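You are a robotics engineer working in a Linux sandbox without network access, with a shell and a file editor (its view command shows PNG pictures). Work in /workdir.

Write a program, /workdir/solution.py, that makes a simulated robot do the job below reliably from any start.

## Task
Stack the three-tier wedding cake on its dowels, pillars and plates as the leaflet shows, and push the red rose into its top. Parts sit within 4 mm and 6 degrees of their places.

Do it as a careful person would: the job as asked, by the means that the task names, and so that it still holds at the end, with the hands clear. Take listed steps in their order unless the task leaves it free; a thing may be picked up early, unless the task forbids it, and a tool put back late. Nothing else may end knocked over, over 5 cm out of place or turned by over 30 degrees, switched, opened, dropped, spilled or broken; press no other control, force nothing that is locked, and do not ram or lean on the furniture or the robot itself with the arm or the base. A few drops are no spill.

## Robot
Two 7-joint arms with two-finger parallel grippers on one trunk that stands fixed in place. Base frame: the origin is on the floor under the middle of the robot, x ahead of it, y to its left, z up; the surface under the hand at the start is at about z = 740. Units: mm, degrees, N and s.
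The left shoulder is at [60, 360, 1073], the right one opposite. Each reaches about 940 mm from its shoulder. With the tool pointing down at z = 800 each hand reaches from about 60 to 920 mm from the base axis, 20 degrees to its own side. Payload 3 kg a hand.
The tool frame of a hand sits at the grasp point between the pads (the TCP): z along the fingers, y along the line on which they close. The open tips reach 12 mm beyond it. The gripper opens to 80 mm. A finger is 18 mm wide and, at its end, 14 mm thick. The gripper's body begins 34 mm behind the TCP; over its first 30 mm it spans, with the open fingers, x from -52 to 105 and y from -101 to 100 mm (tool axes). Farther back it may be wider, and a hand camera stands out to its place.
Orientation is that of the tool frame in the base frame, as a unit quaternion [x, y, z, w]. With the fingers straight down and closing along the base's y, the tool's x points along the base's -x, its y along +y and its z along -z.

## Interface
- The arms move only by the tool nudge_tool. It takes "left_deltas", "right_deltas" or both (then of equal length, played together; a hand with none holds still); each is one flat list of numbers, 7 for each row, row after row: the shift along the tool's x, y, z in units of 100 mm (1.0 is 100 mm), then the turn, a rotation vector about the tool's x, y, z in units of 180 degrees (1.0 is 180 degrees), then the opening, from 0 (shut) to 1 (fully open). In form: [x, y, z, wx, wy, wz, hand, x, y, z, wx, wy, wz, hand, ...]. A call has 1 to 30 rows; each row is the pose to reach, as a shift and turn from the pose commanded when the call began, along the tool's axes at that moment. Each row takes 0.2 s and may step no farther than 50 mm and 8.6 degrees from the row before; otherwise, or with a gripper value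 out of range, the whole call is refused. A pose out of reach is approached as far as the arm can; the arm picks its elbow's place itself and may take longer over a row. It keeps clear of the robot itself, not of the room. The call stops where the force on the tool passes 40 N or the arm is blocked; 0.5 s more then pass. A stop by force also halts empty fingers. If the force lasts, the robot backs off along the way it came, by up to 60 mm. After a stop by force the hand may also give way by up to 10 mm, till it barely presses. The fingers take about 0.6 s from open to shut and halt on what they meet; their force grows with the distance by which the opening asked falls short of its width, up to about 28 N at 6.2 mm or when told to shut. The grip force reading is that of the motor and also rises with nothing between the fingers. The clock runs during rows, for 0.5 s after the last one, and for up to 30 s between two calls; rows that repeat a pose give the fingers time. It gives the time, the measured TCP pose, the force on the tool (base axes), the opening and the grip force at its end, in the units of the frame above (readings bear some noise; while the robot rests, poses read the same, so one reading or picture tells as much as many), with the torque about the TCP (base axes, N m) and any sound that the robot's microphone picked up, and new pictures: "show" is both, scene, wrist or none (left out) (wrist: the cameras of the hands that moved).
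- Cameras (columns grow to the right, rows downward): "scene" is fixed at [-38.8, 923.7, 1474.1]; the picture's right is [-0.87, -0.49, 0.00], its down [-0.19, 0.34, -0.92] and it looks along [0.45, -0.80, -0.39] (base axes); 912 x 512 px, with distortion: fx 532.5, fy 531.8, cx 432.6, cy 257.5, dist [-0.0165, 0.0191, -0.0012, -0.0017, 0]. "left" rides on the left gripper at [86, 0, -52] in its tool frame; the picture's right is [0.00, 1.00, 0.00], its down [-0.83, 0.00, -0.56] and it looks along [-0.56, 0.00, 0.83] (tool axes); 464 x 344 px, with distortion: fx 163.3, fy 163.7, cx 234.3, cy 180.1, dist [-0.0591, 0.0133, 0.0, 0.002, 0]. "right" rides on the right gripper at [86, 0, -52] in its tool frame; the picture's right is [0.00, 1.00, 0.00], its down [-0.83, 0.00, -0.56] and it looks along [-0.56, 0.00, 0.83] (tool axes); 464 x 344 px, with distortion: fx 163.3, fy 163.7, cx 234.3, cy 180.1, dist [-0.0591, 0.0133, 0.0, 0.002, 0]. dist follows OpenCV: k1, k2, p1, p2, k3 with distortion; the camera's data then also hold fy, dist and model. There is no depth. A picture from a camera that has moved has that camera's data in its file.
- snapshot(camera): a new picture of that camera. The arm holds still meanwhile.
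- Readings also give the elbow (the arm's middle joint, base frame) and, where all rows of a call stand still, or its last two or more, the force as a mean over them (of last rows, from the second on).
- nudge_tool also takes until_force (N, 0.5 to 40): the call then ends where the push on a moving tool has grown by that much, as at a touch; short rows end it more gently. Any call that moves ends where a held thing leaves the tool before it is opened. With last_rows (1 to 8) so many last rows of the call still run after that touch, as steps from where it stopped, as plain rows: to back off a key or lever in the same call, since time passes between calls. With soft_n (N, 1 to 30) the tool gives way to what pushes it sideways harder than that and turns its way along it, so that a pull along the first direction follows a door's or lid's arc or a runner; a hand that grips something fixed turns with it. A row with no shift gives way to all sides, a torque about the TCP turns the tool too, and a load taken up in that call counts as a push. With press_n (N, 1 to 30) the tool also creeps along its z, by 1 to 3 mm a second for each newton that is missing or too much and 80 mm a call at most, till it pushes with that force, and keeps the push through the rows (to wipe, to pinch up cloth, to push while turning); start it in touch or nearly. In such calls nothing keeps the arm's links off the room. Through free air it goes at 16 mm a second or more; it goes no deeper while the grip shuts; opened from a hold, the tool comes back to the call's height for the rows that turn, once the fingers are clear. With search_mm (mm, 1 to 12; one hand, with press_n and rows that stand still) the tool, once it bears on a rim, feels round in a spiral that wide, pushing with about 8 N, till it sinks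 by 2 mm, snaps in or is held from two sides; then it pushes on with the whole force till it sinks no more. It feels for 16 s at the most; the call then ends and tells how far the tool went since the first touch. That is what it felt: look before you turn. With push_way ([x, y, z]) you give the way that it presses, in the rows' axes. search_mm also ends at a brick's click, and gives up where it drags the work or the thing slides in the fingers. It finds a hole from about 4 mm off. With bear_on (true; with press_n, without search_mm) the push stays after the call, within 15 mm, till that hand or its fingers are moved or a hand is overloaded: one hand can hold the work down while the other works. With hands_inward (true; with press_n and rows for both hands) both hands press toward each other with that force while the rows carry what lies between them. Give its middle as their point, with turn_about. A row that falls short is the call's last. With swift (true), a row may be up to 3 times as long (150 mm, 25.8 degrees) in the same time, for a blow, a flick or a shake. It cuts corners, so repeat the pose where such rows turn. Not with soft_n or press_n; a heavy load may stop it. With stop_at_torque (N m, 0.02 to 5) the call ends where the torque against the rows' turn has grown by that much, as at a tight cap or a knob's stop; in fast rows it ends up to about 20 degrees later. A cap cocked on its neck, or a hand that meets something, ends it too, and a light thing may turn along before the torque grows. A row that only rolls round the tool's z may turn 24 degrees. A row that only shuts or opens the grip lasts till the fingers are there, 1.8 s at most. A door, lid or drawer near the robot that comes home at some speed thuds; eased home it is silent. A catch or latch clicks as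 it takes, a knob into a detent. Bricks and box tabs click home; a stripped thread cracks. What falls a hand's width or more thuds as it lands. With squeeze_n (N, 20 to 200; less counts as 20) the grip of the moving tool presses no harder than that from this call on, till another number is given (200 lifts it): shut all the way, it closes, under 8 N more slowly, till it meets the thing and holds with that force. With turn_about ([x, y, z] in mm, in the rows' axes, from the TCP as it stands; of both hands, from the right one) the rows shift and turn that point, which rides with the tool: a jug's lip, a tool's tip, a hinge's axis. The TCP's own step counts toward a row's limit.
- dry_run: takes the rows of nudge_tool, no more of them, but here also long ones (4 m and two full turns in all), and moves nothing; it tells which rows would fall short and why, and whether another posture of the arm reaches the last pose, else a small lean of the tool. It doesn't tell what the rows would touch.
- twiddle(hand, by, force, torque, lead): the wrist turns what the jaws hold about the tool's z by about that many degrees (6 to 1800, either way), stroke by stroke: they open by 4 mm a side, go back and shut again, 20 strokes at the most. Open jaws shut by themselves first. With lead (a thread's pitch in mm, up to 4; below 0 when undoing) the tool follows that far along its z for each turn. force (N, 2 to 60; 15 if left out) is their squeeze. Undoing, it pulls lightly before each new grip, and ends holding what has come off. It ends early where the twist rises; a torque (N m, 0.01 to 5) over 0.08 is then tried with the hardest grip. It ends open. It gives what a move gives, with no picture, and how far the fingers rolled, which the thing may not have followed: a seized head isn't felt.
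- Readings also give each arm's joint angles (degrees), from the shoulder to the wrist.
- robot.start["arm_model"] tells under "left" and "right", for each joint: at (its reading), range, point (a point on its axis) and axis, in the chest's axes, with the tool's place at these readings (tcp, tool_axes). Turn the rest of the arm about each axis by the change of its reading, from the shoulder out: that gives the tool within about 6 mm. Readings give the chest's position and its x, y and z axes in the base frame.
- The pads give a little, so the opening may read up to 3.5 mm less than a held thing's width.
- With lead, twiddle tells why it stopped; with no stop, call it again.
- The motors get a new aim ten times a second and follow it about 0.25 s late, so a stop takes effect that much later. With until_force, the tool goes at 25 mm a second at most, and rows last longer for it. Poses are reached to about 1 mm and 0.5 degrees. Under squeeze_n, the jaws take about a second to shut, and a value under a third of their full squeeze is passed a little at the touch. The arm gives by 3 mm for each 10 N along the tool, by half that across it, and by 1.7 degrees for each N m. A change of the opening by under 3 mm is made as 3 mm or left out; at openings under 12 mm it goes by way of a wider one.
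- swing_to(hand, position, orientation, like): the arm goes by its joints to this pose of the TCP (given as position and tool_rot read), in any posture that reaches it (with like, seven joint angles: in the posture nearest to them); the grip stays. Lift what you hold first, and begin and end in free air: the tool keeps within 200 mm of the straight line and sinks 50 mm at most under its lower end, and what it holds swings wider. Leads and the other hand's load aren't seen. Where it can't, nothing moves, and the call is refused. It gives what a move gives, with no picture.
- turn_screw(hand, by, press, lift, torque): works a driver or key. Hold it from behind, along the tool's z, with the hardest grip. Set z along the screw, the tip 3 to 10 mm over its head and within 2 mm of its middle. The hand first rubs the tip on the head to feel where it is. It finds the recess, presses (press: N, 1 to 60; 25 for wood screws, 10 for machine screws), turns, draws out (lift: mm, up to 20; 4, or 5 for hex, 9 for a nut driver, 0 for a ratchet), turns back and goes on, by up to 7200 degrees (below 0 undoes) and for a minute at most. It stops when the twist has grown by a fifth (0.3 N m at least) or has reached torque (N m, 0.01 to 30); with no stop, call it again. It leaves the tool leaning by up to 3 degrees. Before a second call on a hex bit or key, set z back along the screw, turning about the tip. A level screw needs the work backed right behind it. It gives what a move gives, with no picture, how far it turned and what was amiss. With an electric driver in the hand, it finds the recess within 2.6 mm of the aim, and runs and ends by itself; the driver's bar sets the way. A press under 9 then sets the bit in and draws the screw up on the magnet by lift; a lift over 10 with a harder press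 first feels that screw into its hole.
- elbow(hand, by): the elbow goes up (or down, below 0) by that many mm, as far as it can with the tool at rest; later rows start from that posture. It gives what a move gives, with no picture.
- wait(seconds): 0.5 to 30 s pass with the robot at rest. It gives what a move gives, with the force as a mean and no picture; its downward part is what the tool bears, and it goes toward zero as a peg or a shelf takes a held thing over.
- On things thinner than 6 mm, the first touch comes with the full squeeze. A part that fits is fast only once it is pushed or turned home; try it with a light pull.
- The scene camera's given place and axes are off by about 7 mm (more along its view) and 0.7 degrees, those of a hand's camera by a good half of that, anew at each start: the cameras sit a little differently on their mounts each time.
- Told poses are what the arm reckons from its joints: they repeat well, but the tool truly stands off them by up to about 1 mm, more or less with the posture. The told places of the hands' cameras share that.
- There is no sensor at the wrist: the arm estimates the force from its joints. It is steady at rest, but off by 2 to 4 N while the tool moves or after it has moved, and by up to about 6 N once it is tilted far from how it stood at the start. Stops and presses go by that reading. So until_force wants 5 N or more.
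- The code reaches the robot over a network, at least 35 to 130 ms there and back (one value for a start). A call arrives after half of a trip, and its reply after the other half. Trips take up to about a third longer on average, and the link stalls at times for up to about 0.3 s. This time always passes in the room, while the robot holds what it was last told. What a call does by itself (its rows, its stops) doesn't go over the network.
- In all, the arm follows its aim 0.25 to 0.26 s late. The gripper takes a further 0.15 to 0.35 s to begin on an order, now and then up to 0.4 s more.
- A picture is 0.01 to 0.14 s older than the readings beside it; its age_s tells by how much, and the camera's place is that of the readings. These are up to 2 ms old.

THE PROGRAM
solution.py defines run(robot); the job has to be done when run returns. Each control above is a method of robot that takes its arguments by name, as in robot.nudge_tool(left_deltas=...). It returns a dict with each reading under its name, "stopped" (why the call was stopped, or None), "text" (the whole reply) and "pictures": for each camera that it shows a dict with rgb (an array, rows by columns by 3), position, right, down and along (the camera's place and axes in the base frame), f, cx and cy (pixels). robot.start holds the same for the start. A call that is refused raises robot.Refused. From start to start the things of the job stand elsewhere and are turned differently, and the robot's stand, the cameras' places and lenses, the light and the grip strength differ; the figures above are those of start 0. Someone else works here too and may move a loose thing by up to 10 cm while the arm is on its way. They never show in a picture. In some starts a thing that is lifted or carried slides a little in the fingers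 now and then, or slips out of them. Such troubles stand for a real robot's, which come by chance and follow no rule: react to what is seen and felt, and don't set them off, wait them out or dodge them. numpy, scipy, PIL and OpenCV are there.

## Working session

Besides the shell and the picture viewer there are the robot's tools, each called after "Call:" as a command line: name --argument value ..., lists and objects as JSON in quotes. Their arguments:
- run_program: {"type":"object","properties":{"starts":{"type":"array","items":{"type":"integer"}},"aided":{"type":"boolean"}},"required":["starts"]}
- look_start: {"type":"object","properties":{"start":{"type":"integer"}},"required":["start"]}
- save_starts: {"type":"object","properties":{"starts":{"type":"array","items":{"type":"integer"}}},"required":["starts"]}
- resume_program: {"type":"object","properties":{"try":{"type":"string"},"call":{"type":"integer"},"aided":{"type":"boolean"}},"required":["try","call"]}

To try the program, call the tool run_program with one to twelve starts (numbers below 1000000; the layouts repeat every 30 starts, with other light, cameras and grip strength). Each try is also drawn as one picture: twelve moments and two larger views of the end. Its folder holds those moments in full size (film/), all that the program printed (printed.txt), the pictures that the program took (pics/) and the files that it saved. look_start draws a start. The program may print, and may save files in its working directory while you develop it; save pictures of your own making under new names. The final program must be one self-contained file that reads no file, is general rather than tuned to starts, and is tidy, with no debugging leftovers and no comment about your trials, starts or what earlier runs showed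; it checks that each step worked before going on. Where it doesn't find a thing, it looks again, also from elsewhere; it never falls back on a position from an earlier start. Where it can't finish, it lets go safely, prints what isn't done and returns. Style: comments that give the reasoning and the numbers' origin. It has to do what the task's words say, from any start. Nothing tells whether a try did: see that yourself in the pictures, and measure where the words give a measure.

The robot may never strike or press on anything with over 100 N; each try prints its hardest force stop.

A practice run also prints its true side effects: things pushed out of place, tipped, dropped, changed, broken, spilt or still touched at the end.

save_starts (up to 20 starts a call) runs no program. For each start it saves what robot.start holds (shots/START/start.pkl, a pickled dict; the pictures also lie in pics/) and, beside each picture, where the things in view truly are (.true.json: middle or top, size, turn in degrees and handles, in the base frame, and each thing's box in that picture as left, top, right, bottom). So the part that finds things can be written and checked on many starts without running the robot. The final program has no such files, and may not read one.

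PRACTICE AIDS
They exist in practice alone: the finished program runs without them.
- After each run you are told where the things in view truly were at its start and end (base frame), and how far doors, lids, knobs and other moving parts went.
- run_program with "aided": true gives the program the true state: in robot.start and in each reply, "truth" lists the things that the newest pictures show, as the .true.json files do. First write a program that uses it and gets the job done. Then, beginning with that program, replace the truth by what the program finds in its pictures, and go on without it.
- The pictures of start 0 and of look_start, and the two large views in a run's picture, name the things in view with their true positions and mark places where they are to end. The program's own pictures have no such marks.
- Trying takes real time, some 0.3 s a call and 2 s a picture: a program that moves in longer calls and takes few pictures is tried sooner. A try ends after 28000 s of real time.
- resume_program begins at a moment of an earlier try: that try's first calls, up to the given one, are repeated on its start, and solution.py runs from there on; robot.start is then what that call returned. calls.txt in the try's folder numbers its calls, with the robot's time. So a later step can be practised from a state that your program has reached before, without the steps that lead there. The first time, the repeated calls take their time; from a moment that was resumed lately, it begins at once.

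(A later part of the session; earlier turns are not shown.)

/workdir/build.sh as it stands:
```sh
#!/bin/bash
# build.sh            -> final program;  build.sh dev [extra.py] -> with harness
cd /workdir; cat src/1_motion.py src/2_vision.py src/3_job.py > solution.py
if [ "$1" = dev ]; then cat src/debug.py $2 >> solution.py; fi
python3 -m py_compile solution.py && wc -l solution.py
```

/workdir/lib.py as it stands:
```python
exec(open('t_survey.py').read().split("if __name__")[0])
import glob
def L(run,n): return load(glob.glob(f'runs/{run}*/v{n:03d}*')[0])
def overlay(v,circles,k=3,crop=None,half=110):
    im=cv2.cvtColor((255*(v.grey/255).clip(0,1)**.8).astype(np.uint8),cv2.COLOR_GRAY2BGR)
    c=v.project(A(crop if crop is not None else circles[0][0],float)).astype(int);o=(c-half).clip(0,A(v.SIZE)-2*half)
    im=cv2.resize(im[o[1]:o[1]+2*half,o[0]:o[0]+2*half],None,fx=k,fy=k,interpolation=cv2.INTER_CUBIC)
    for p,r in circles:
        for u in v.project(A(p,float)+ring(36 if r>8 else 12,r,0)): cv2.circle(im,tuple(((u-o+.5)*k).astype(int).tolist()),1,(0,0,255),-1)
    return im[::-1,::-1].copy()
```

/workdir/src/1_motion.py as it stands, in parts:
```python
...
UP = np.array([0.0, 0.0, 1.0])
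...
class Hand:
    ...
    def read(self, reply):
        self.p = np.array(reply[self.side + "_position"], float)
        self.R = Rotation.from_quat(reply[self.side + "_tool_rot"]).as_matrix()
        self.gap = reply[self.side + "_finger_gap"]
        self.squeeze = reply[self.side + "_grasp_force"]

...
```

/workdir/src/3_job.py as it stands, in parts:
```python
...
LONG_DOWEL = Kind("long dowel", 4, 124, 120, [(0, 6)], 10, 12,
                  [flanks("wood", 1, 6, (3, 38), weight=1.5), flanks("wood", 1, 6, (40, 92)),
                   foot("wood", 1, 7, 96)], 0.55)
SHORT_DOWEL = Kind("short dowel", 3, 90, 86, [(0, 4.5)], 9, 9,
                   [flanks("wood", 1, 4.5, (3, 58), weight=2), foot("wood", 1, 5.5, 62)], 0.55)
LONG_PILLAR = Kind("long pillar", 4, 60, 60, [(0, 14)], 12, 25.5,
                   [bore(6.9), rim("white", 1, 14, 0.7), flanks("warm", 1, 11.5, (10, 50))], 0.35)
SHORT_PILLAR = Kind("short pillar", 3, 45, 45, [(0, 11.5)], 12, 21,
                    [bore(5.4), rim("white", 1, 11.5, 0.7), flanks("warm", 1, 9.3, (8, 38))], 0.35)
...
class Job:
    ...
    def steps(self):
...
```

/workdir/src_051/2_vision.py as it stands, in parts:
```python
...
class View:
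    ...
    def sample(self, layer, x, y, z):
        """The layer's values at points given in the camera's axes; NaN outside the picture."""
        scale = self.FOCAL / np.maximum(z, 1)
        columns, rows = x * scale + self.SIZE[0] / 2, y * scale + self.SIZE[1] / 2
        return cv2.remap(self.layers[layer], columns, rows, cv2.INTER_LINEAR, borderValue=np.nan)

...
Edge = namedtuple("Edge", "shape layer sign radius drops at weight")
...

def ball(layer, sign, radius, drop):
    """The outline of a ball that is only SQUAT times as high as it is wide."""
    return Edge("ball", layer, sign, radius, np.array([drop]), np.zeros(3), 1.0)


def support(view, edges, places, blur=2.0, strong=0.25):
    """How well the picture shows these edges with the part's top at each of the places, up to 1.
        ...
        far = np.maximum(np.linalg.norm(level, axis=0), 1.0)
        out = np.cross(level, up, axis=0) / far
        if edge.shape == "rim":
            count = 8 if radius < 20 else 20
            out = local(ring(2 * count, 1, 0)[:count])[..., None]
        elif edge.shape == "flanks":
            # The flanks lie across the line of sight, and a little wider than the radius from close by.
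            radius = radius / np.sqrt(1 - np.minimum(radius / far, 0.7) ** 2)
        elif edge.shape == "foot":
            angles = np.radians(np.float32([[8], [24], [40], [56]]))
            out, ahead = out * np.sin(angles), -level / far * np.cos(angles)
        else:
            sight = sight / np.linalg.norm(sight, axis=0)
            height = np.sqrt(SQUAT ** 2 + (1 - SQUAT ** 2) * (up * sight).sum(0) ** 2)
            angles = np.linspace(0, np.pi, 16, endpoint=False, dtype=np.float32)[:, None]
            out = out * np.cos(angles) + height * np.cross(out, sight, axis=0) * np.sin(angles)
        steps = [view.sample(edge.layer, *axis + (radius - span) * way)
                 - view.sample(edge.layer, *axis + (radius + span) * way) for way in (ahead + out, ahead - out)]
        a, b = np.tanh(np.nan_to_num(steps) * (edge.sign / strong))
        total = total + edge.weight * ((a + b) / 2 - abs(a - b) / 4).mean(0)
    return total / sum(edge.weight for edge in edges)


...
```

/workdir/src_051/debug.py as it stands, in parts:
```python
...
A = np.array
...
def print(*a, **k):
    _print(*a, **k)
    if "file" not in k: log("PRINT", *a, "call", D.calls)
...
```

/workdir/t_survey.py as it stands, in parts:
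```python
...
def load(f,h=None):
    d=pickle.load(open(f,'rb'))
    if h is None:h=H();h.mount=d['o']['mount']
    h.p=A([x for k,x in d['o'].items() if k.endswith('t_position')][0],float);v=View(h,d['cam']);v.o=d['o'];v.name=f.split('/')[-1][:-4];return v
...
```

View /workdir/mh.png

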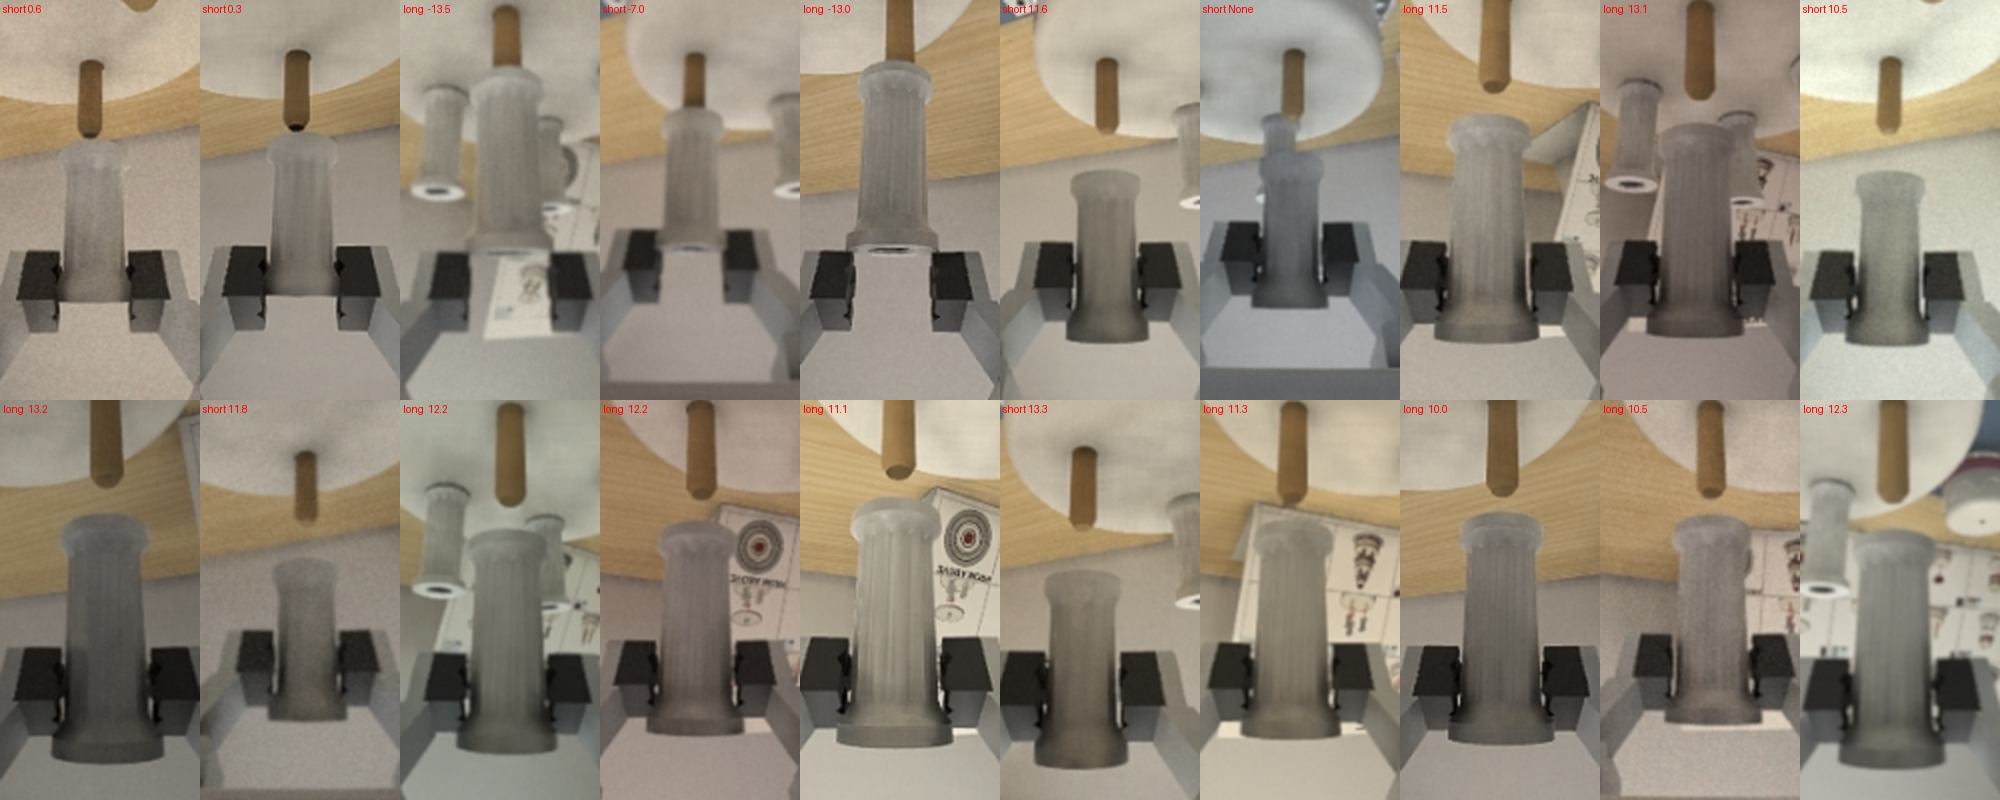

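```bash
cd /workdir && sed -n 1,25p t_survey.py | cut -c1-200 && python - <<'E'
def sub(path, old, new):
    s = open(path).read(); assert s.count(old) == 1, (path, old, s.count(old)); open(path, 'w').write(s.replace(old, new))
V='src/2_vision.py'
sub(V,'''def ball(layer, sign, radius, drop):''','''def brim(layer, sign, radius):
    """The near side of a cylinder's top, as it shows to a camera that is level with it."""
    return Edge("brim", layer, sign, radius, np.zeros(1), np.zeros(3), 1.0)


def ball(layer, sign, radius, drop):''')
sub(V,'''        elif edge.shape == "foot":
            angles = np.radians(np.float32([[8], [24], [40], [56]]))
''','''        elif edge.shape in ("foot", "brim"):
            angles = np.radians(np.float32([[8], [24], [40], [56]])) * (1 if edge.shape == "foot" else 0.6)
''')
sub(V,'''        steps = [view.sample(edge.layer, *axis + (radius - span) * way)
                 - view.sample(edge.layer, *axis + (radius + span) * way) for way in (ahead + out, ahead - out)]
''','''        steps = []
        for way in (ahead + out, ahead - out):
            points, outward = axis + radius * way, span * (up if edge.shape == "brim" else way)
            steps.append(view.sample(edge.layer, *points - outward) - view.sample(edge.layer, *points + outward))
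''')
E
cat > t_hang.py <<'E'
exec(open('lib.py').read())
from multiprocessing import Pool
rows=pickle.load(open('hang_rows.pkl','rb'))
K={'long cake dowel':LONG_DOWEL,'short cake dowel':SHORT_DOWEL,'long cake pillar':LONG_PILLAR,'short cake pillar':SHORT_PILLAR}
H=np.arange(-18,20.1,.5)
def one(r):
    f,n,g=r; v=load(f); k=K[n]
    tops=v.tcp+H[:,None]*UP
    return [support(v,[brim(l,s,k.radius)],tops,1.5,1.0) for l,s in (("white",-1),("wood",1))]
cv2.setNumThreads(1)
with Pool(4) as p: R=p.map(one,rows)
pickle.dump((H,A(R)),open('hang_fits.pkl','wb'))
E
./build.sh >/dev/null; python t_hang.py && python - <<'E'
import pickle,numpy as np
np.set_printoptions(precision=2,suppress=True,linewidth=200)
rows=pickle.load(open('/workdir/hang_rows.pkl','rb')); H,R=pickle.load(open('/workdir/hang_fits.pkl','rb'))
for n in sorted({r[1] for r in rows}):
    idx=[i for i,r in enumerate(rows) if r[1]==n]; nom=12 if 'pillar' in n else 10 if 'long' in n else 9
    g=np.array([rows[i][2] if rows[i][2] is not None else nom for i in idx]); F=R[idx,0]
    e=H[F.argmax(1)]-g; m=F.max(1)
    second=np.array([f[abs(H-H[f.argmax()])>4].max() for f in F])
    print(n,len(idx),'err pct',np.percentile(e,[0,1,10,50,90,99,100]),'fit',np.percentile(m,[0,1,50]),'2nd/1st',np.percentile(second/m,[50,99,100]))
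    for j,i in enumerate(idx):
        if g[j]<6 or abs(e[j]-np.median(e))>3: print('   ',rows[i][0][5:22],round(g[j],1),'err %.1f fit %.2f 2nd %.2f'%(e[j],m[j],second[j]))
E
```

```text
import sys,os,pickle,numpy as np
exec(''.join(open('src/'+f).read() for f in('1_motion.py','2_vision.py','3_job.py')))
np.set_printoptions(suppress=True,precision=2,linewidth=200);A=np.array
class H:
    def __init__(s):s.mount=np.zeros(6)
def load(f,h=None):
    d=pickle.load(open(f,'rb'))
    if h is None:h=H();h.mount=d['o']['mount']
    h.p=A([x for k,x in d['o'].items() if k.endswith('t_position')][0],float);v=View(h,d['cam']);v.o=d['o'];v.name=f.split('/')[-1][:-4];return v
if __name__=='__main__':
  import time
  for run in(1,2,4,5):
    j=Job.__new__(Job);j.parts,j.fixtures,j.tiers,j.mat=[],[],{},750.;V=[];t=time.time()
    for s in 'lr':
        h=H();vs=[load(f'runs/023_start{run}/S{s}{i}.pkl',h) for i in range(3)];j.spot_tiers(vs);print(calibrate(h,vs,list(j.tiers.values())),h.mount,[(t.place,round(t.yaw,1)) for t in j.tiers.values(
    V.append(load(f'runs/023_start{run}/D0a.pkl',h))
    for k in LOOSE_KINDS:j.spot_anywhere(k,V)
    print([(p.kind.name[:7],*p.place[:2].astype(int).tolist()) for p in j.parts],time.time()-t)multiprocessing.pool.RemoteTraceback: 
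"""
Traceback (most recent call last):
  File "/workdir/t_hang.py", line 7, in one
    f,n,g=r; v=load(f); k=K[n]
               ~~~~^^^
  File "<string>", line 8, in load
TypeError: 'numpy.ndarray' object is not callable
"""

The above exception was the direct cause of the following exception:

Traceback (most recent call last):
  File "/workdir/t_hang.py", line 11, in <module>
    with Pool(4) as p: R=p.map(one,rows)
                         ~~~~~^^^^^^^^^^
TypeError: 'numpy.ndarray' object is not callable
```

```bash
cd /workdir && ls && wc -l src/*.py && cat t_hang.py
```

```text
__pycache__
build.sh
e_top.py
e_top2.py
fake.py
final_051.py
hang_data.py
hang_rows.pkl
kinds.py
lg.sh
lib.py
m106.png
m108.png
mh.png
mont.py
old
pe.py
pics
runs
shots
sim.py
solution.py
src
src_036
src_046
src_051
st.sh
start0
t1.py
t2.py
t3.py
t4.py
t5.py
t6.py
t7.py
t8.py
t9.py
t_hang.py
t_moved.py
t_pad.py
t_prof.py
t_r.py
t_r2.py
t_ref.py
t_s.py
t_survey.py
v
x1.py
x10.py
x11.py
x2.py
x3.py
x4.py
x5.py
x6.py
x7.py
x8.py
x9.py
z580.png
  254 src/1_motion.py
  229 src/2_vision.py
  792 src/3_job.py
  153 src/a_motion.py
   11 src/dbg.py
  141 src/debug.py
  166 src/m2.py
  115 src/v2.py
 1861 total
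exec(open('lib.py').read())
from multiprocessing import Pool
rows=pickle.load(open('hang_rows.pkl','rb'))
K={'long cake dowel':LONG_DOWEL,'short cake dowel':SHORT_DOWEL,'long cake pillar':LONG_PILLAR,'short cake pillar':SHORT_PILLAR}
H=np.arange(-18,20.1,.5)
def one(r):
    f,n,g=r; v=load(f); k=K[n]
    tops=v.tcp+H[:,None]*UP
    return [support(v,[brim(l,s,k.radius)],tops,1.5,1.0) for l,s in (("white",-1),("wood",1))]
cv2.setNumThreads(1)
with Pool(4) as p: R=p.map(one,rows)
pickle.dump((H,A(R)),open('hang_fits.pkl','wb'))
```

```bash
cd /workdir && cat src/1_motion.py
```

```text
"""Stacks the three-tier wedding cake as the leaflet shows and pushes the rose into its top.

The hand cameras first survey the table and calibrate themselves on the holes in the tiers. Each
part is then looked at from two sides, carried over the stack and felt into its place, and a picture
confirms that it stands there. The middle tier is too wide for a gripper and too soft to be pressed,
so both hands lift it by its board. Units are mm, degrees and N, in the base frame.
"""
from collections import namedtuple
from itertools import permutations

import cv2
import numpy as np
from scipy.ndimage import map_coordinates
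from scipy.optimize import least_squares
from scipy.spatial.transform import Rotation

UP = np.array([0.0, 0.0, 1.0])


class Setback(Exception):
    """Something went wrong that a new attempt at the same step may put right."""


class GiveUp(Exception):
    """Going on would only do damage."""


# ------------------------------------------------------------------------------------- geometry

def turn(axis, degrees):
    return Rotation.from_rotvec(np.radians(degrees) * np.asarray(axis, float)).as_matrix()


def heading(degrees):
    return np.array([np.cos(np.radians(degrees)), np.sin(np.radians(degrees)), 0.0])


def bearing(v):
    return np.degrees(np.arctan2(v[1], v[0]))


def wrap(degrees, period=360.0):
    return (degrees + period / 2) % period - period / 2


def apart(a, b):
    """Distance as seen from above."""
    return np.hypot(a[..., 0] - b[0], a[..., 1] - b[1])


def lifted(p, z):
    return np.array([p[0], p[1], z], float)


def ring(count, radius, yaw):
    return np.array([radius * heading(yaw + 360 * i / count) for i in range(count)])


def tool(yaw, lean, roll=0.0):
    """Fingers pointing down, tipped forward by lean towards yaw. Unrolled, the camera is behind them."""
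    return turn(UP, yaw) @ turn([0, -1, 0], lean) @ np.diag([-1.0, 1.0, -1.0]) @ turn(UP, roll)


def angle_between(a, b):
    return np.degrees(Rotation.from_matrix(a.T @ b).magnitude())


def between(a, b, count):
    """Even steps from pose a (left out) to pose b."""
    spin = Rotation.from_matrix(a[1].T @ b[1]).as_rotvec()
    return [(a[0] + s * (b[0] - a[0]), a[1] @ Rotation.from_rotvec(s * spin).as_matrix())
            for s in np.arange(1, count + 1) / count]


def block(*spans):
    """Points on the faces of a box, at most 12 mm apart so that no dowel fits between them."""
    axes = [np.linspace(a, b, 2 + int(abs(b - a) / 12)) for a, b in spans]
    points = np.stack(np.meshgrid(*axes, indexing="ij"), -1).reshape(-1, 3)
    return points[((points == points.min(0)) | (points == points.max(0))).any(1)]


def clearance(points, posts):
    """Least distance from points to upright cylinders, given as x, y, top and radius."""
    posts = np.reshape(posts, (-1, 4))
    beside = np.hypot(points[:, :1] - posts[:, 0], points[:, 1:2] - posts[:, 1]) - posts[:, 3]
    above = points[:, 2:] - posts[:, 2]
    inside = np.minimum(np.maximum(beside, above), 0)
    return (np.hypot(np.maximum(beside, 0), np.maximum(above, 0)) + inside).min(initial=1000)


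# ------------------------------------------------------------------------------------------ arms

# The camera's place on the gripper and the gripper's shape, in tool axes: palm, flange and camera.
LENS = np.array([86.0, 0.0, -52.0])
BODY = np.vstack([block((-20, 20), (-101, 101), (-82, -34)),
                  block((-52, 52), (-52, 52), (-160, -85))[::2],
                  block((-52, 20), (-52, 52), (-85, -46))[::2],
                  block((-10, 12), (-30, 30), (-25, 0)) @ turn([0, -1, 0], 34).T + LENS])
# The farthest that the wrist gets from the shoulder, a little short of the stretched arm.
REACH = 712.0
# How far the fingers' lowest edge lies under the TCP at a lean of 30 degrees: 12 cos + 9 sin.
TIP = 15.0
# How far a part can slide down in the fingers and still be held: from the TCP to that edge.
SLIDE = TIP


class Hand:
    def __init__(self, robot, side):
        self.robot, self.side = robot, side
        self.sign = 1 if side == "left" else -1
        self.shoulder = np.array([60.0, 360.0 * self.sign, 1073.0])
        self.opening = 80.0
        self.mount = np.zeros(6)  # the camera's shift and turn on its mount, in its own axes
        self.load, self.grip = None, 0.0  # the part between the fingers, and its top's height over the TCP
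        self.read(robot.start)
        self.aim = self.p, self.R  # the commanded pose, from which rows count

    def read(self, reply):
        self.p = np.array(reply[self.side + "_position"], float)
        self.R = Rotation.from_quat(reply[self.side + "_tool_rot"]).as_matrix()
        self.gap = reply[self.side + "_finger_gap"]
        self.squeeze = reply[self.side + "_grasp_force"]

    def rows(self, poses):
        p0, R0 = self.aim
        rows = [[*R0.T @ (p - p0) / 100, *Rotation.from_matrix(R0.T @ R).as_rotvec() / np.pi, self.opening / 80]
                for p, R in poses]
        return np.ravel(rows).tolist()

    def attempt(self, p, R=None, **options):
        """Moves in a straight line; returns why the arm stopped short, or None."""
        return play({self: [(p, self.aim[1] if R is None else R)]}, **options)

    def move(self, p, R=None, **options):
        go({self: [(p, self.aim[1] if R is None else R)]}, **options)

    def shift(self, by, **options):
        self.move(self.aim[0] + by, **options)

    def settle(self):
        """In free air, takes out what the arm stands off its aim."""
        p, R = self.aim
        if np.linalg.norm(self.p - p) > 0.5 or angle_between(self.R, R) > 0.3:
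            self.aim = self.p, self.R
            self.move(p, R)

    def set_opening(self, mm):
        self.opening = min(mm, 80.0)
        self.attempt(self.aim[0], hold=3)

    def holds(self):
        """Empty fingers read 0.1 N, unless they have shut on each other; a light grip reads unsteadily."""
        for _ in range(3):
            if self.squeeze > 0.4:
                return self.gap > 0.5 * self.load.kind.width
            self.read(self.robot.wait(seconds=0.5))
        return False

    def roll(self, degrees):
        """Rows that only roll may be 24 degrees long, and a half turn needs its direction given."""
        p, R = self.aim
        count = int(np.ceil(abs(degrees) / 22.5))
        for part in np.array_split(np.arange(1, count + 1), int(np.ceil(count / 4))):
            if send({self: [(p, R @ turn(UP, degrees * i / count)) for i in part]}):
                raise Setback("the %s wrist does not turn that far" % self.side)

    def natural_yaw(self, p):
        return bearing(p - self.shoulder)

    def wrist(self, p, R):
        """By the arm's model the last joint is 207 mm behind the TCP and the wrist 88 mm off its axis."""
        z = R[:, 2]
        flange = p - 207 * z
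        back = self.shoulder - flange
        back -= (back @ z) * z
        return flange + 88 * back / np.linalg.norm(back)

    def spare_reach(self, p, R):
        return REACH - np.linalg.norm(self.wrist(p, R) - self.shoulder)

    def drawn_in(self, p, R):
        """This pose, moved on the level towards the shoulder until the arm reaches it."""
        while self.spare_reach(p, R) < 0 and apart(p, self.shoulder) > 400:
            p = p - 5 * heading(self.natural_yaw(p))
        return p, R

    def fingers(self, p, R, gap):
        """Points on the fingers, which bow outward towards the palm."""
        pieces = [block((-9, 9), (s * (gap / 2 + inner), s * (gap / 2 + outer)), z) for s in (-1, 1)
                  for inner, outer, z in ((0, 14, (-8, 12)), (8, 24, (-18, -8)), (14, 36, (-34, -18)))]
        return np.vstack(pieces) @ R.T + p

    def room(self, p, R, posts):
        """Clearance of the gripper's body, the wrist and the forearm, the last two as balls of 65 mm."""
        wrist = self.wrist(p, R)
        across = np.cross(R[:, 2], wrist - p)
        arm = [wrist + d * across / np.linalg.norm(across) for d in (-50, 0, 50)]
        arm += [wrist + s * (self.shoulder + 250 * UP - wrist) for s in (0.1, 0.2, 0.3)]
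        return min(clearance(BODY @ R.T + p, posts), clearance(np.array(arm), posts) - 65)

    def room_to_pass(self, p, R, posts):
        """Clearance of all that moves with the hand: body, fingers and the underside of its load."""
        points = [self.fingers(p, R, max(self.gap, self.opening))]
        if self.load:
            underside = p - (self.load.kind.length - self.grip + SLIDE) * UP
            points += [underside + ring(12, share * self.load.kind.radius, 0) for share in (0.5, 1)]
        return min(self.room(p, R, posts), clearance(np.vstack(points), posts))


def send(paths, **options):
    """One call of nudge_tool; returns why it ended short of its last row, or None."""
    rows = {hand.side + "_deltas": hand.rows(path) for hand, path in paths.items()}
    robot = next(iter(paths)).robot
    reply = robot.nudge_tool(**rows, **options)
    stopped = reply["stopped"]
    if stopped and "left the tool" in stopped:
        # Such a call ends as the part begins to slip, when the fingers still read as if they held it.
        reply = robot.wait(seconds=1.5)
    for hand, path in paths.items():
        hand.read(reply)
        hand.aim = path[-1]
        # A row out of reach ends the call without a stop; contact alone bends the arm by less.
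        if np.linalg.norm(hand.p - hand.aim[0]) > 6 or angle_between(hand.R, hand.aim[1]) > 2.5:
            stopped = stopped or "the %s arm fell short" % hand.side
    if stopped:
        for hand in paths:
            hand.aim = hand.p, hand.R
    return stopped


def play(routes, step=45.0, hold=1, **options):
    """Takes one or both hands through their poses in step, in rows of that many mm and 7.5 degrees."""
    paths = {hand: [hand.aim] for hand in routes}
    for ends in zip(*routes.values()):
        legs = [(path[-1], end) for path, end in zip(paths.values(), ends)]
        count = max(max(np.linalg.norm(b[0] - a[0]) / step, angle_between(a[1], b[1]) / 7.5) for a, b in legs)
        for path, (a, b) in zip(paths.values(), legs):
            if count > 1e-3:
                path += between(a, b, int(np.ceil(count - 1e-3)))
            # The arm follows a row late, so it rests at each pose lest it cut the corner.
            path += [b] * hold
    for first in range(1, len(path), 30):
        stopped = send({hand: path[first:first + 30] for hand, path in paths.items()}, **options)
        if stopped:
            return stopped
    return None


def go(routes, **options):
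    stopped = play(routes, **options)
    if stopped:
        raise Setback(stopped)
```

```bash
cd /workdir && cat src/2_vision.py
```

```text
# -------------------------------------------------------------------------------------- pictures

# The camera's axes on the gripper, and the outline of a black finger pad as it shows to the camera
# at full opening, both in tool axes.
LENS_AXES = turn([0, -1, 0], 34.21) @ turn(UP, 90)
PAD = np.array([[-9.5, 44.0, -4.6], [-9.5, 48.8, -4.6], [9.5, 48.8, -4.6], [9.5, 48.8, 9.1], [9.5, 44.0, 9.1]])


class View:
    """A hand camera's picture, freed of distortion and enlarged so that its middle keeps its detail."""

    FOCAL, SIZE = 230.0, (720, 560)

    def __init__(self, hand, shot):
        self.hand = hand
        self.axes = np.array([shot["right"], shot["down"], shot["along"]], float).T
        self.tcp, self.tool = hand.p, self.axes @ LENS_AXES.T
        self.middle = np.array(self.SIZE) / 2
        lens = np.array([[shot["f"], 0, shot["cx"]], [0, shot["fy"], shot["cy"]], [0, 0, 1]])
        ideal = np.array([[self.FOCAL, 0, self.middle[0]], [0, self.FOCAL, self.middle[1]], [0, 0, 1]])
        maps = cv2.initUndistortRectifyMap(lens, np.array(shot["dist"], float), None, ideal, self.SIZE, cv2.CV_32FC1)
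        rgb = cv2.remap(shot["rgb"].astype(np.float32), *maps, cv2.INTER_CUBIC, borderValue=[np.nan] * 3)
        rgb = cv2.GaussianBlur(np.maximum(rgb, 0), (0, 0), 0.8)
        self.grey = np.nan_to_num(rgb.mean(2))
        # Steps in the logarithms of the colours depend neither on the light's strength nor on its cast.
        # "wood" sets the dowels off from the blue mat, from white icing and from the paler table.
        r, g, b = np.moveaxis(np.log(rgb + 15), 2, 0).copy()
        self.layers = {"white": (r + g + 2 * b) / 4, "wood": r - b - 0.5 * g, "warm": r - b, "red": r - g}

    def pose(self, mount=None):
        mount = self.hand.mount if mount is None else mount
        place = self.tcp + self.tool @ LENS + self.axes @ mount[:3]
        return place, self.axes @ Rotation.from_rotvec(np.radians(mount[3:])).as_matrix()

    def project(self, points, mount=None):
        place, axes = self.pose(mount)
        local = (points - place) @ axes
        return local[..., :2] * (self.FOCAL / np.maximum(local[..., 2:], 1)) + self.middle

    def at_height(self, pixels, z):
        place, axes = self.pose()
        rays = np.c_[(pixels - self.middle) / self.FOCAL, np.ones(len(pixels))] @ axes.T
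        far = (z - place[2]) / rays[:, 2:]
        return (place + rays * far)[far[:, 0] > 0]

    def sample(self, layer, x, y, z):
        """The layer's values at points given in the camera's axes; NaN outside the picture."""
        scale = self.FOCAL / np.maximum(z, 1)
        columns, rows = x * scale + self.SIZE[0] / 2, y * scale + self.SIZE[1] / 2
        return cv2.remap(self.layers[layer], columns, rows, cv2.INTER_LINEAR, borderValue=np.nan)

    def dots(self):
        """Middles of the small dark spots in even, bright surroundings: the holes in the icing."""
        grey = self.grey
        around = cv2.morphologyEx(grey, cv2.MORPH_CLOSE, cv2.getStructuringElement(cv2.MORPH_ELLIPSE, (45, 45)))
        _, labels, boxes, _ = cv2.connectedComponentsWithStats((grey < 0.55 * around).astype(np.uint8))
        found = []
        for label, (x, y, w, h, area) in enumerate(boxes):
            if not (8 < area < 1500 and 6 <= x < self.SIZE[0] - w - 6 and 6 <= y < self.SIZE[1] - h - 6):
                continue
            box = np.s_[y - 6:y + h + 6, x - 6:x + w + 6]
            away = cv2.distanceTransform((labels[box] != label).astype(np.uint8), cv2.DIST_L2, 3)
            icing = grey[box][(away > 3) & (away < 6)]
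            if icing.std() < 0.08 * icing.mean() and grey[box][away == 0].min() < 0.4 * np.median(icing):
                # The weights are capped so that a hole's lit wall counts as much as its black depth.
                weight = np.clip(0.9 - grey[box] / np.median(icing), 0, 0.55) * (away <= 3)
                found.append([np.average(axis, weights=weight) for axis in np.mgrid[box][::-1]])
        return np.array(found).reshape(-1, 2)


# All the parts are round and stand upright, so each is known by a few edges: level circles, the two
# flanks of a cylinder and the near side of its foot. Across an edge the layer rises inward (sign 1)
# or falls (sign -1). Drops count down from the part's top, and "at" is the offset from its axis.
Edge = namedtuple("Edge", "shape layer sign radius drops at weight")
SQUAT = 0.65


def rim(layer, sign, radius, drop=0.0, at=np.zeros(3), weight=1.0):
    return Edge("rim", layer, sign, radius, np.array([drop]), at, weight)


def bore(radius, drop=0.0, at=np.zeros(3)):
    """The mouth of a hole in something white. Its dark begins 0.9 mm down the chamfer."""
    return rim("white", -1, radius, drop + 0.9, at)


def flanks(layer, sign, radius, drops, at=np.zeros(3), weight=1.0):
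    return Edge("flanks", layer, sign, radius, np.linspace(*drops, 12), at, weight)


def foot(layer, sign, radius, drop, at=np.zeros(3), weight=1.0):
    return Edge("foot", layer, sign, radius, np.array([drop]), at, weight)


def brim(layer, sign, radius):
    """The near side of a cylinder's top, as it shows to a camera that is level with it."""
    return Edge("brim", layer, sign, radius, np.zeros(1), np.zeros(3), 1.0)


def ball(layer, sign, radius, drop):
    """The outline of a ball that is only SQUAT times as high as it is wide."""
    return Edge("ball", layer, sign, radius, np.array([drop]), np.zeros(3), 1.0)


def support(view, edges, places, blur=2.0, strong=0.25):
    """How well the picture shows these edges with the part's top at each of the places, up to 1.

    The layer is compared blur mm inside and outside each edge; a step of "strong" counts nearly in
    full. Opposite points must agree, so that the border of something bigger counts for little.
    """
    if len(places) > 2000:
        return np.concatenate([support(view, edges, half, blur, strong) for half in np.array_split(places, 2)])
    place, axes = view.pose()

    def local(vectors):
        """In the camera's axes, with the three coordinates first."""
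        return (vectors @ axes).T.astype(np.float32, order="C")

    total, tops, up = 0.0, local(places - place)[:, None], local(UP)[:, None, None]
    for edge in edges:
        axis = tops + local(edge.at - edge.drops[:, None] * UP)[..., None]
        pixel = np.linalg.norm(axis, axis=0) / view.FOCAL
        span = np.minimum(np.maximum(blur, 1.7 * pixel), 0.9 * float(edge.radius))
        radius, ahead = float(edge.radius), 0
        sight = axis[:, :1]
        level = sight - up * (up * sight).sum(0)
        far = np.maximum(np.linalg.norm(level, axis=0), 1.0)
        out = np.cross(level, up, axis=0) / far
        if edge.shape == "rim":
            count = 8 if radius < 20 else 20
            out = local(ring(2 * count, 1, 0)[:count])[..., None]
        elif edge.shape == "flanks":
            # The flanks lie across the line of sight, and a little wider than the radius from close by.
            radius = radius / np.sqrt(1 - np.minimum(radius / far, 0.7) ** 2)
        elif edge.shape in ("foot", "brim"):
            angles = np.radians(np.float32([[8], [24], [40], [56]])) * (1 if edge.shape == "foot" else 0.6)
            out, ahead = out * np.sin(angles), -level / far * np.cos(angles)
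        else:
            sight = sight / np.linalg.norm(sight, axis=0)
            height = np.sqrt(SQUAT ** 2 + (1 - SQUAT ** 2) * (up * sight).sum(0) ** 2)
            angles = np.linspace(0, np.pi, 16, endpoint=False, dtype=np.float32)[:, None]
            out = out * np.cos(angles) + height * np.cross(out, sight, axis=0) * np.sin(angles)
        steps = []
        for way in (ahead + out, ahead - out):
            points, outward = axis + radius * way, span * (up if edge.shape == "brim" else way)
            steps.append(view.sample(edge.layer, *points - outward) - view.sample(edge.layer, *points + outward))
        a, b = np.tanh(np.nan_to_num(steps) * (edge.sign / strong))
        total = total + edge.weight * ((a + b) / 2 - abs(a - b) / 4).mean(0)
    return total / sum(edge.weight for edge in edges)


def grid(middle, halves, step):
    axes = [step * np.arange(-round(half / step), round(half / step) + 1) for half in halves]
    return np.stack(np.meshgrid(*axes, indexing="ij"), -1).reshape(-1, len(halves)) + middle


def refine(views, edges, near, within=6.0, height=0.0):
    """The best place within so many mm, also up and down by "height", and its support in the last view."""
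    best = np.array(near, float)
    for half, step, blur, strong in ((within, 1.0, 2.0, 0.25), (2.0, 0.5, 0.0, 0.6), (0.45, 0.15, 0.0, 0.6)):
        places = grid(best, (half, half, min(half, height)), step)
        best = places[np.argmax(sum(support(view, edges, places, blur, strong) for view in views))]
    return best, support(views[-1], edges, best[None])[0]


def hole_pattern(view, holes, z):
    """Middle and turn of a tier whose top is at z, if three of its holes show; else None."""
    points = view.at_height(view.dots(), z)
    half = np.pi / holes.count
    for a, b in permutations(points, 2):
        if abs(apart(a, b) - 2 * holes.ring * np.sin(half)) < 6:
            middle = (a + b) / 2 + holes.ring * np.cos(half) * heading(bearing(b - a) + 90)
            yaw = bearing(a - middle)
            if sum(apart(points, middle + at).min() < 6 for at in ring(holes.count, holes.ring, yaw)) >= 3:
                return middle, yaw
    return None


def pad_marks(views, within):
    """Where the two pads show, within so many pixels of where they should. Averaging blurs all else."""
    grey = np.log(20 + np.mean([view.grey for view in views], 0))
    view, marks = views[0], []
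    shifts = grid(0, (within, within), within / 50)[:, None]
    for side in (-1, 1):
        corners = view.tcp + PAD * [1, side, 1] @ view.tool.T
        seen, contrast = view.project(corners), 0
        for a, b in zip(seen, seen[1:]):
            out = np.array([a[1] - b[1], b[0] - a[0]]) / np.linalg.norm(b - a)
            out *= 1.2 * np.sign(out @ (a - seen.mean(0)))
            along = shifts + np.linspace(a, b, 8)[1:-1]
            outside, inside = (map_coordinates(grey, (along + step).T[::-1], order=1) for step in (out, -out))
            contrast += np.sqrt(np.linalg.norm(b - a)) * (outside - inside).mean(0)
        marks.append((view, corners.mean(0), view.project(corners.mean(0)) + shifts[np.argmax(contrast), 0]))
    return marks


def calibrate(hand, views, tiers):
    """Fits the camera's seat on its mount, and the tiers' places, to the pads and holes in the views.

    The told seat is off by some 4 mm and 0.4 degrees, which is more than a dowel's hole forgives.
    The pads tie the camera to the fingers, and the holes, seen from several sides, tie it to the
    table. Returns whether enough holes were seen and all agree.
    """
    def holes(poses):
        return np.vstack([pose[:3] + ring(tier.kind.holes.count, tier.kind.holes.ring, pose[3])
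                          for tier, pose in zip(tiers, poses.reshape(-1, 4))])

    def errors(x):
        places = holes(x[6:])
        pixels = [view.project(places[i], x[:6]) - dot for view, i, dot in seen]
        pixels += [view.project(place, x[:6]) - mark for view, place, mark in marks]
        # Each term is divided by its likely size; a dot's middle is good to 0.3 pixels.
        return np.r_[np.ravel(pixels) / 0.3, x[:3] / 2.5, x[3:6] / 0.4, (x[6:] - guess) / 30]

    guess = np.ravel([[*tier.place, tier.yaw] for tier in tiers])
    x = np.r_[hand.mount, guess]
    dots = [view.dots() for view in views]
    # 26 pixels are 11 mm at the pads. The second round starts from the first one's result.
    for within in (26, 4):
        marks = pad_marks(views, within)
        seen = [(view, i, dot) for view, some in zip(views, dots) for i, pixel in enumerate(view.project(holes(x[6:])))
                for dot in some if np.linalg.norm(dot - pixel) < within]
        fit = least_squares(errors, x, loss="soft_l1")
        x, hand.mount = fit.x, fit.x[:6]
    for tier, pose in zip(tiers, x[6:].reshape(-1, 4)):
        tier.place, tier.yaw = pose[:3], pose[3]
    return len(seen) >= 7 and np.abs(fit.fun[:2 * len(seen) + 4]).mean() < 1.5
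```

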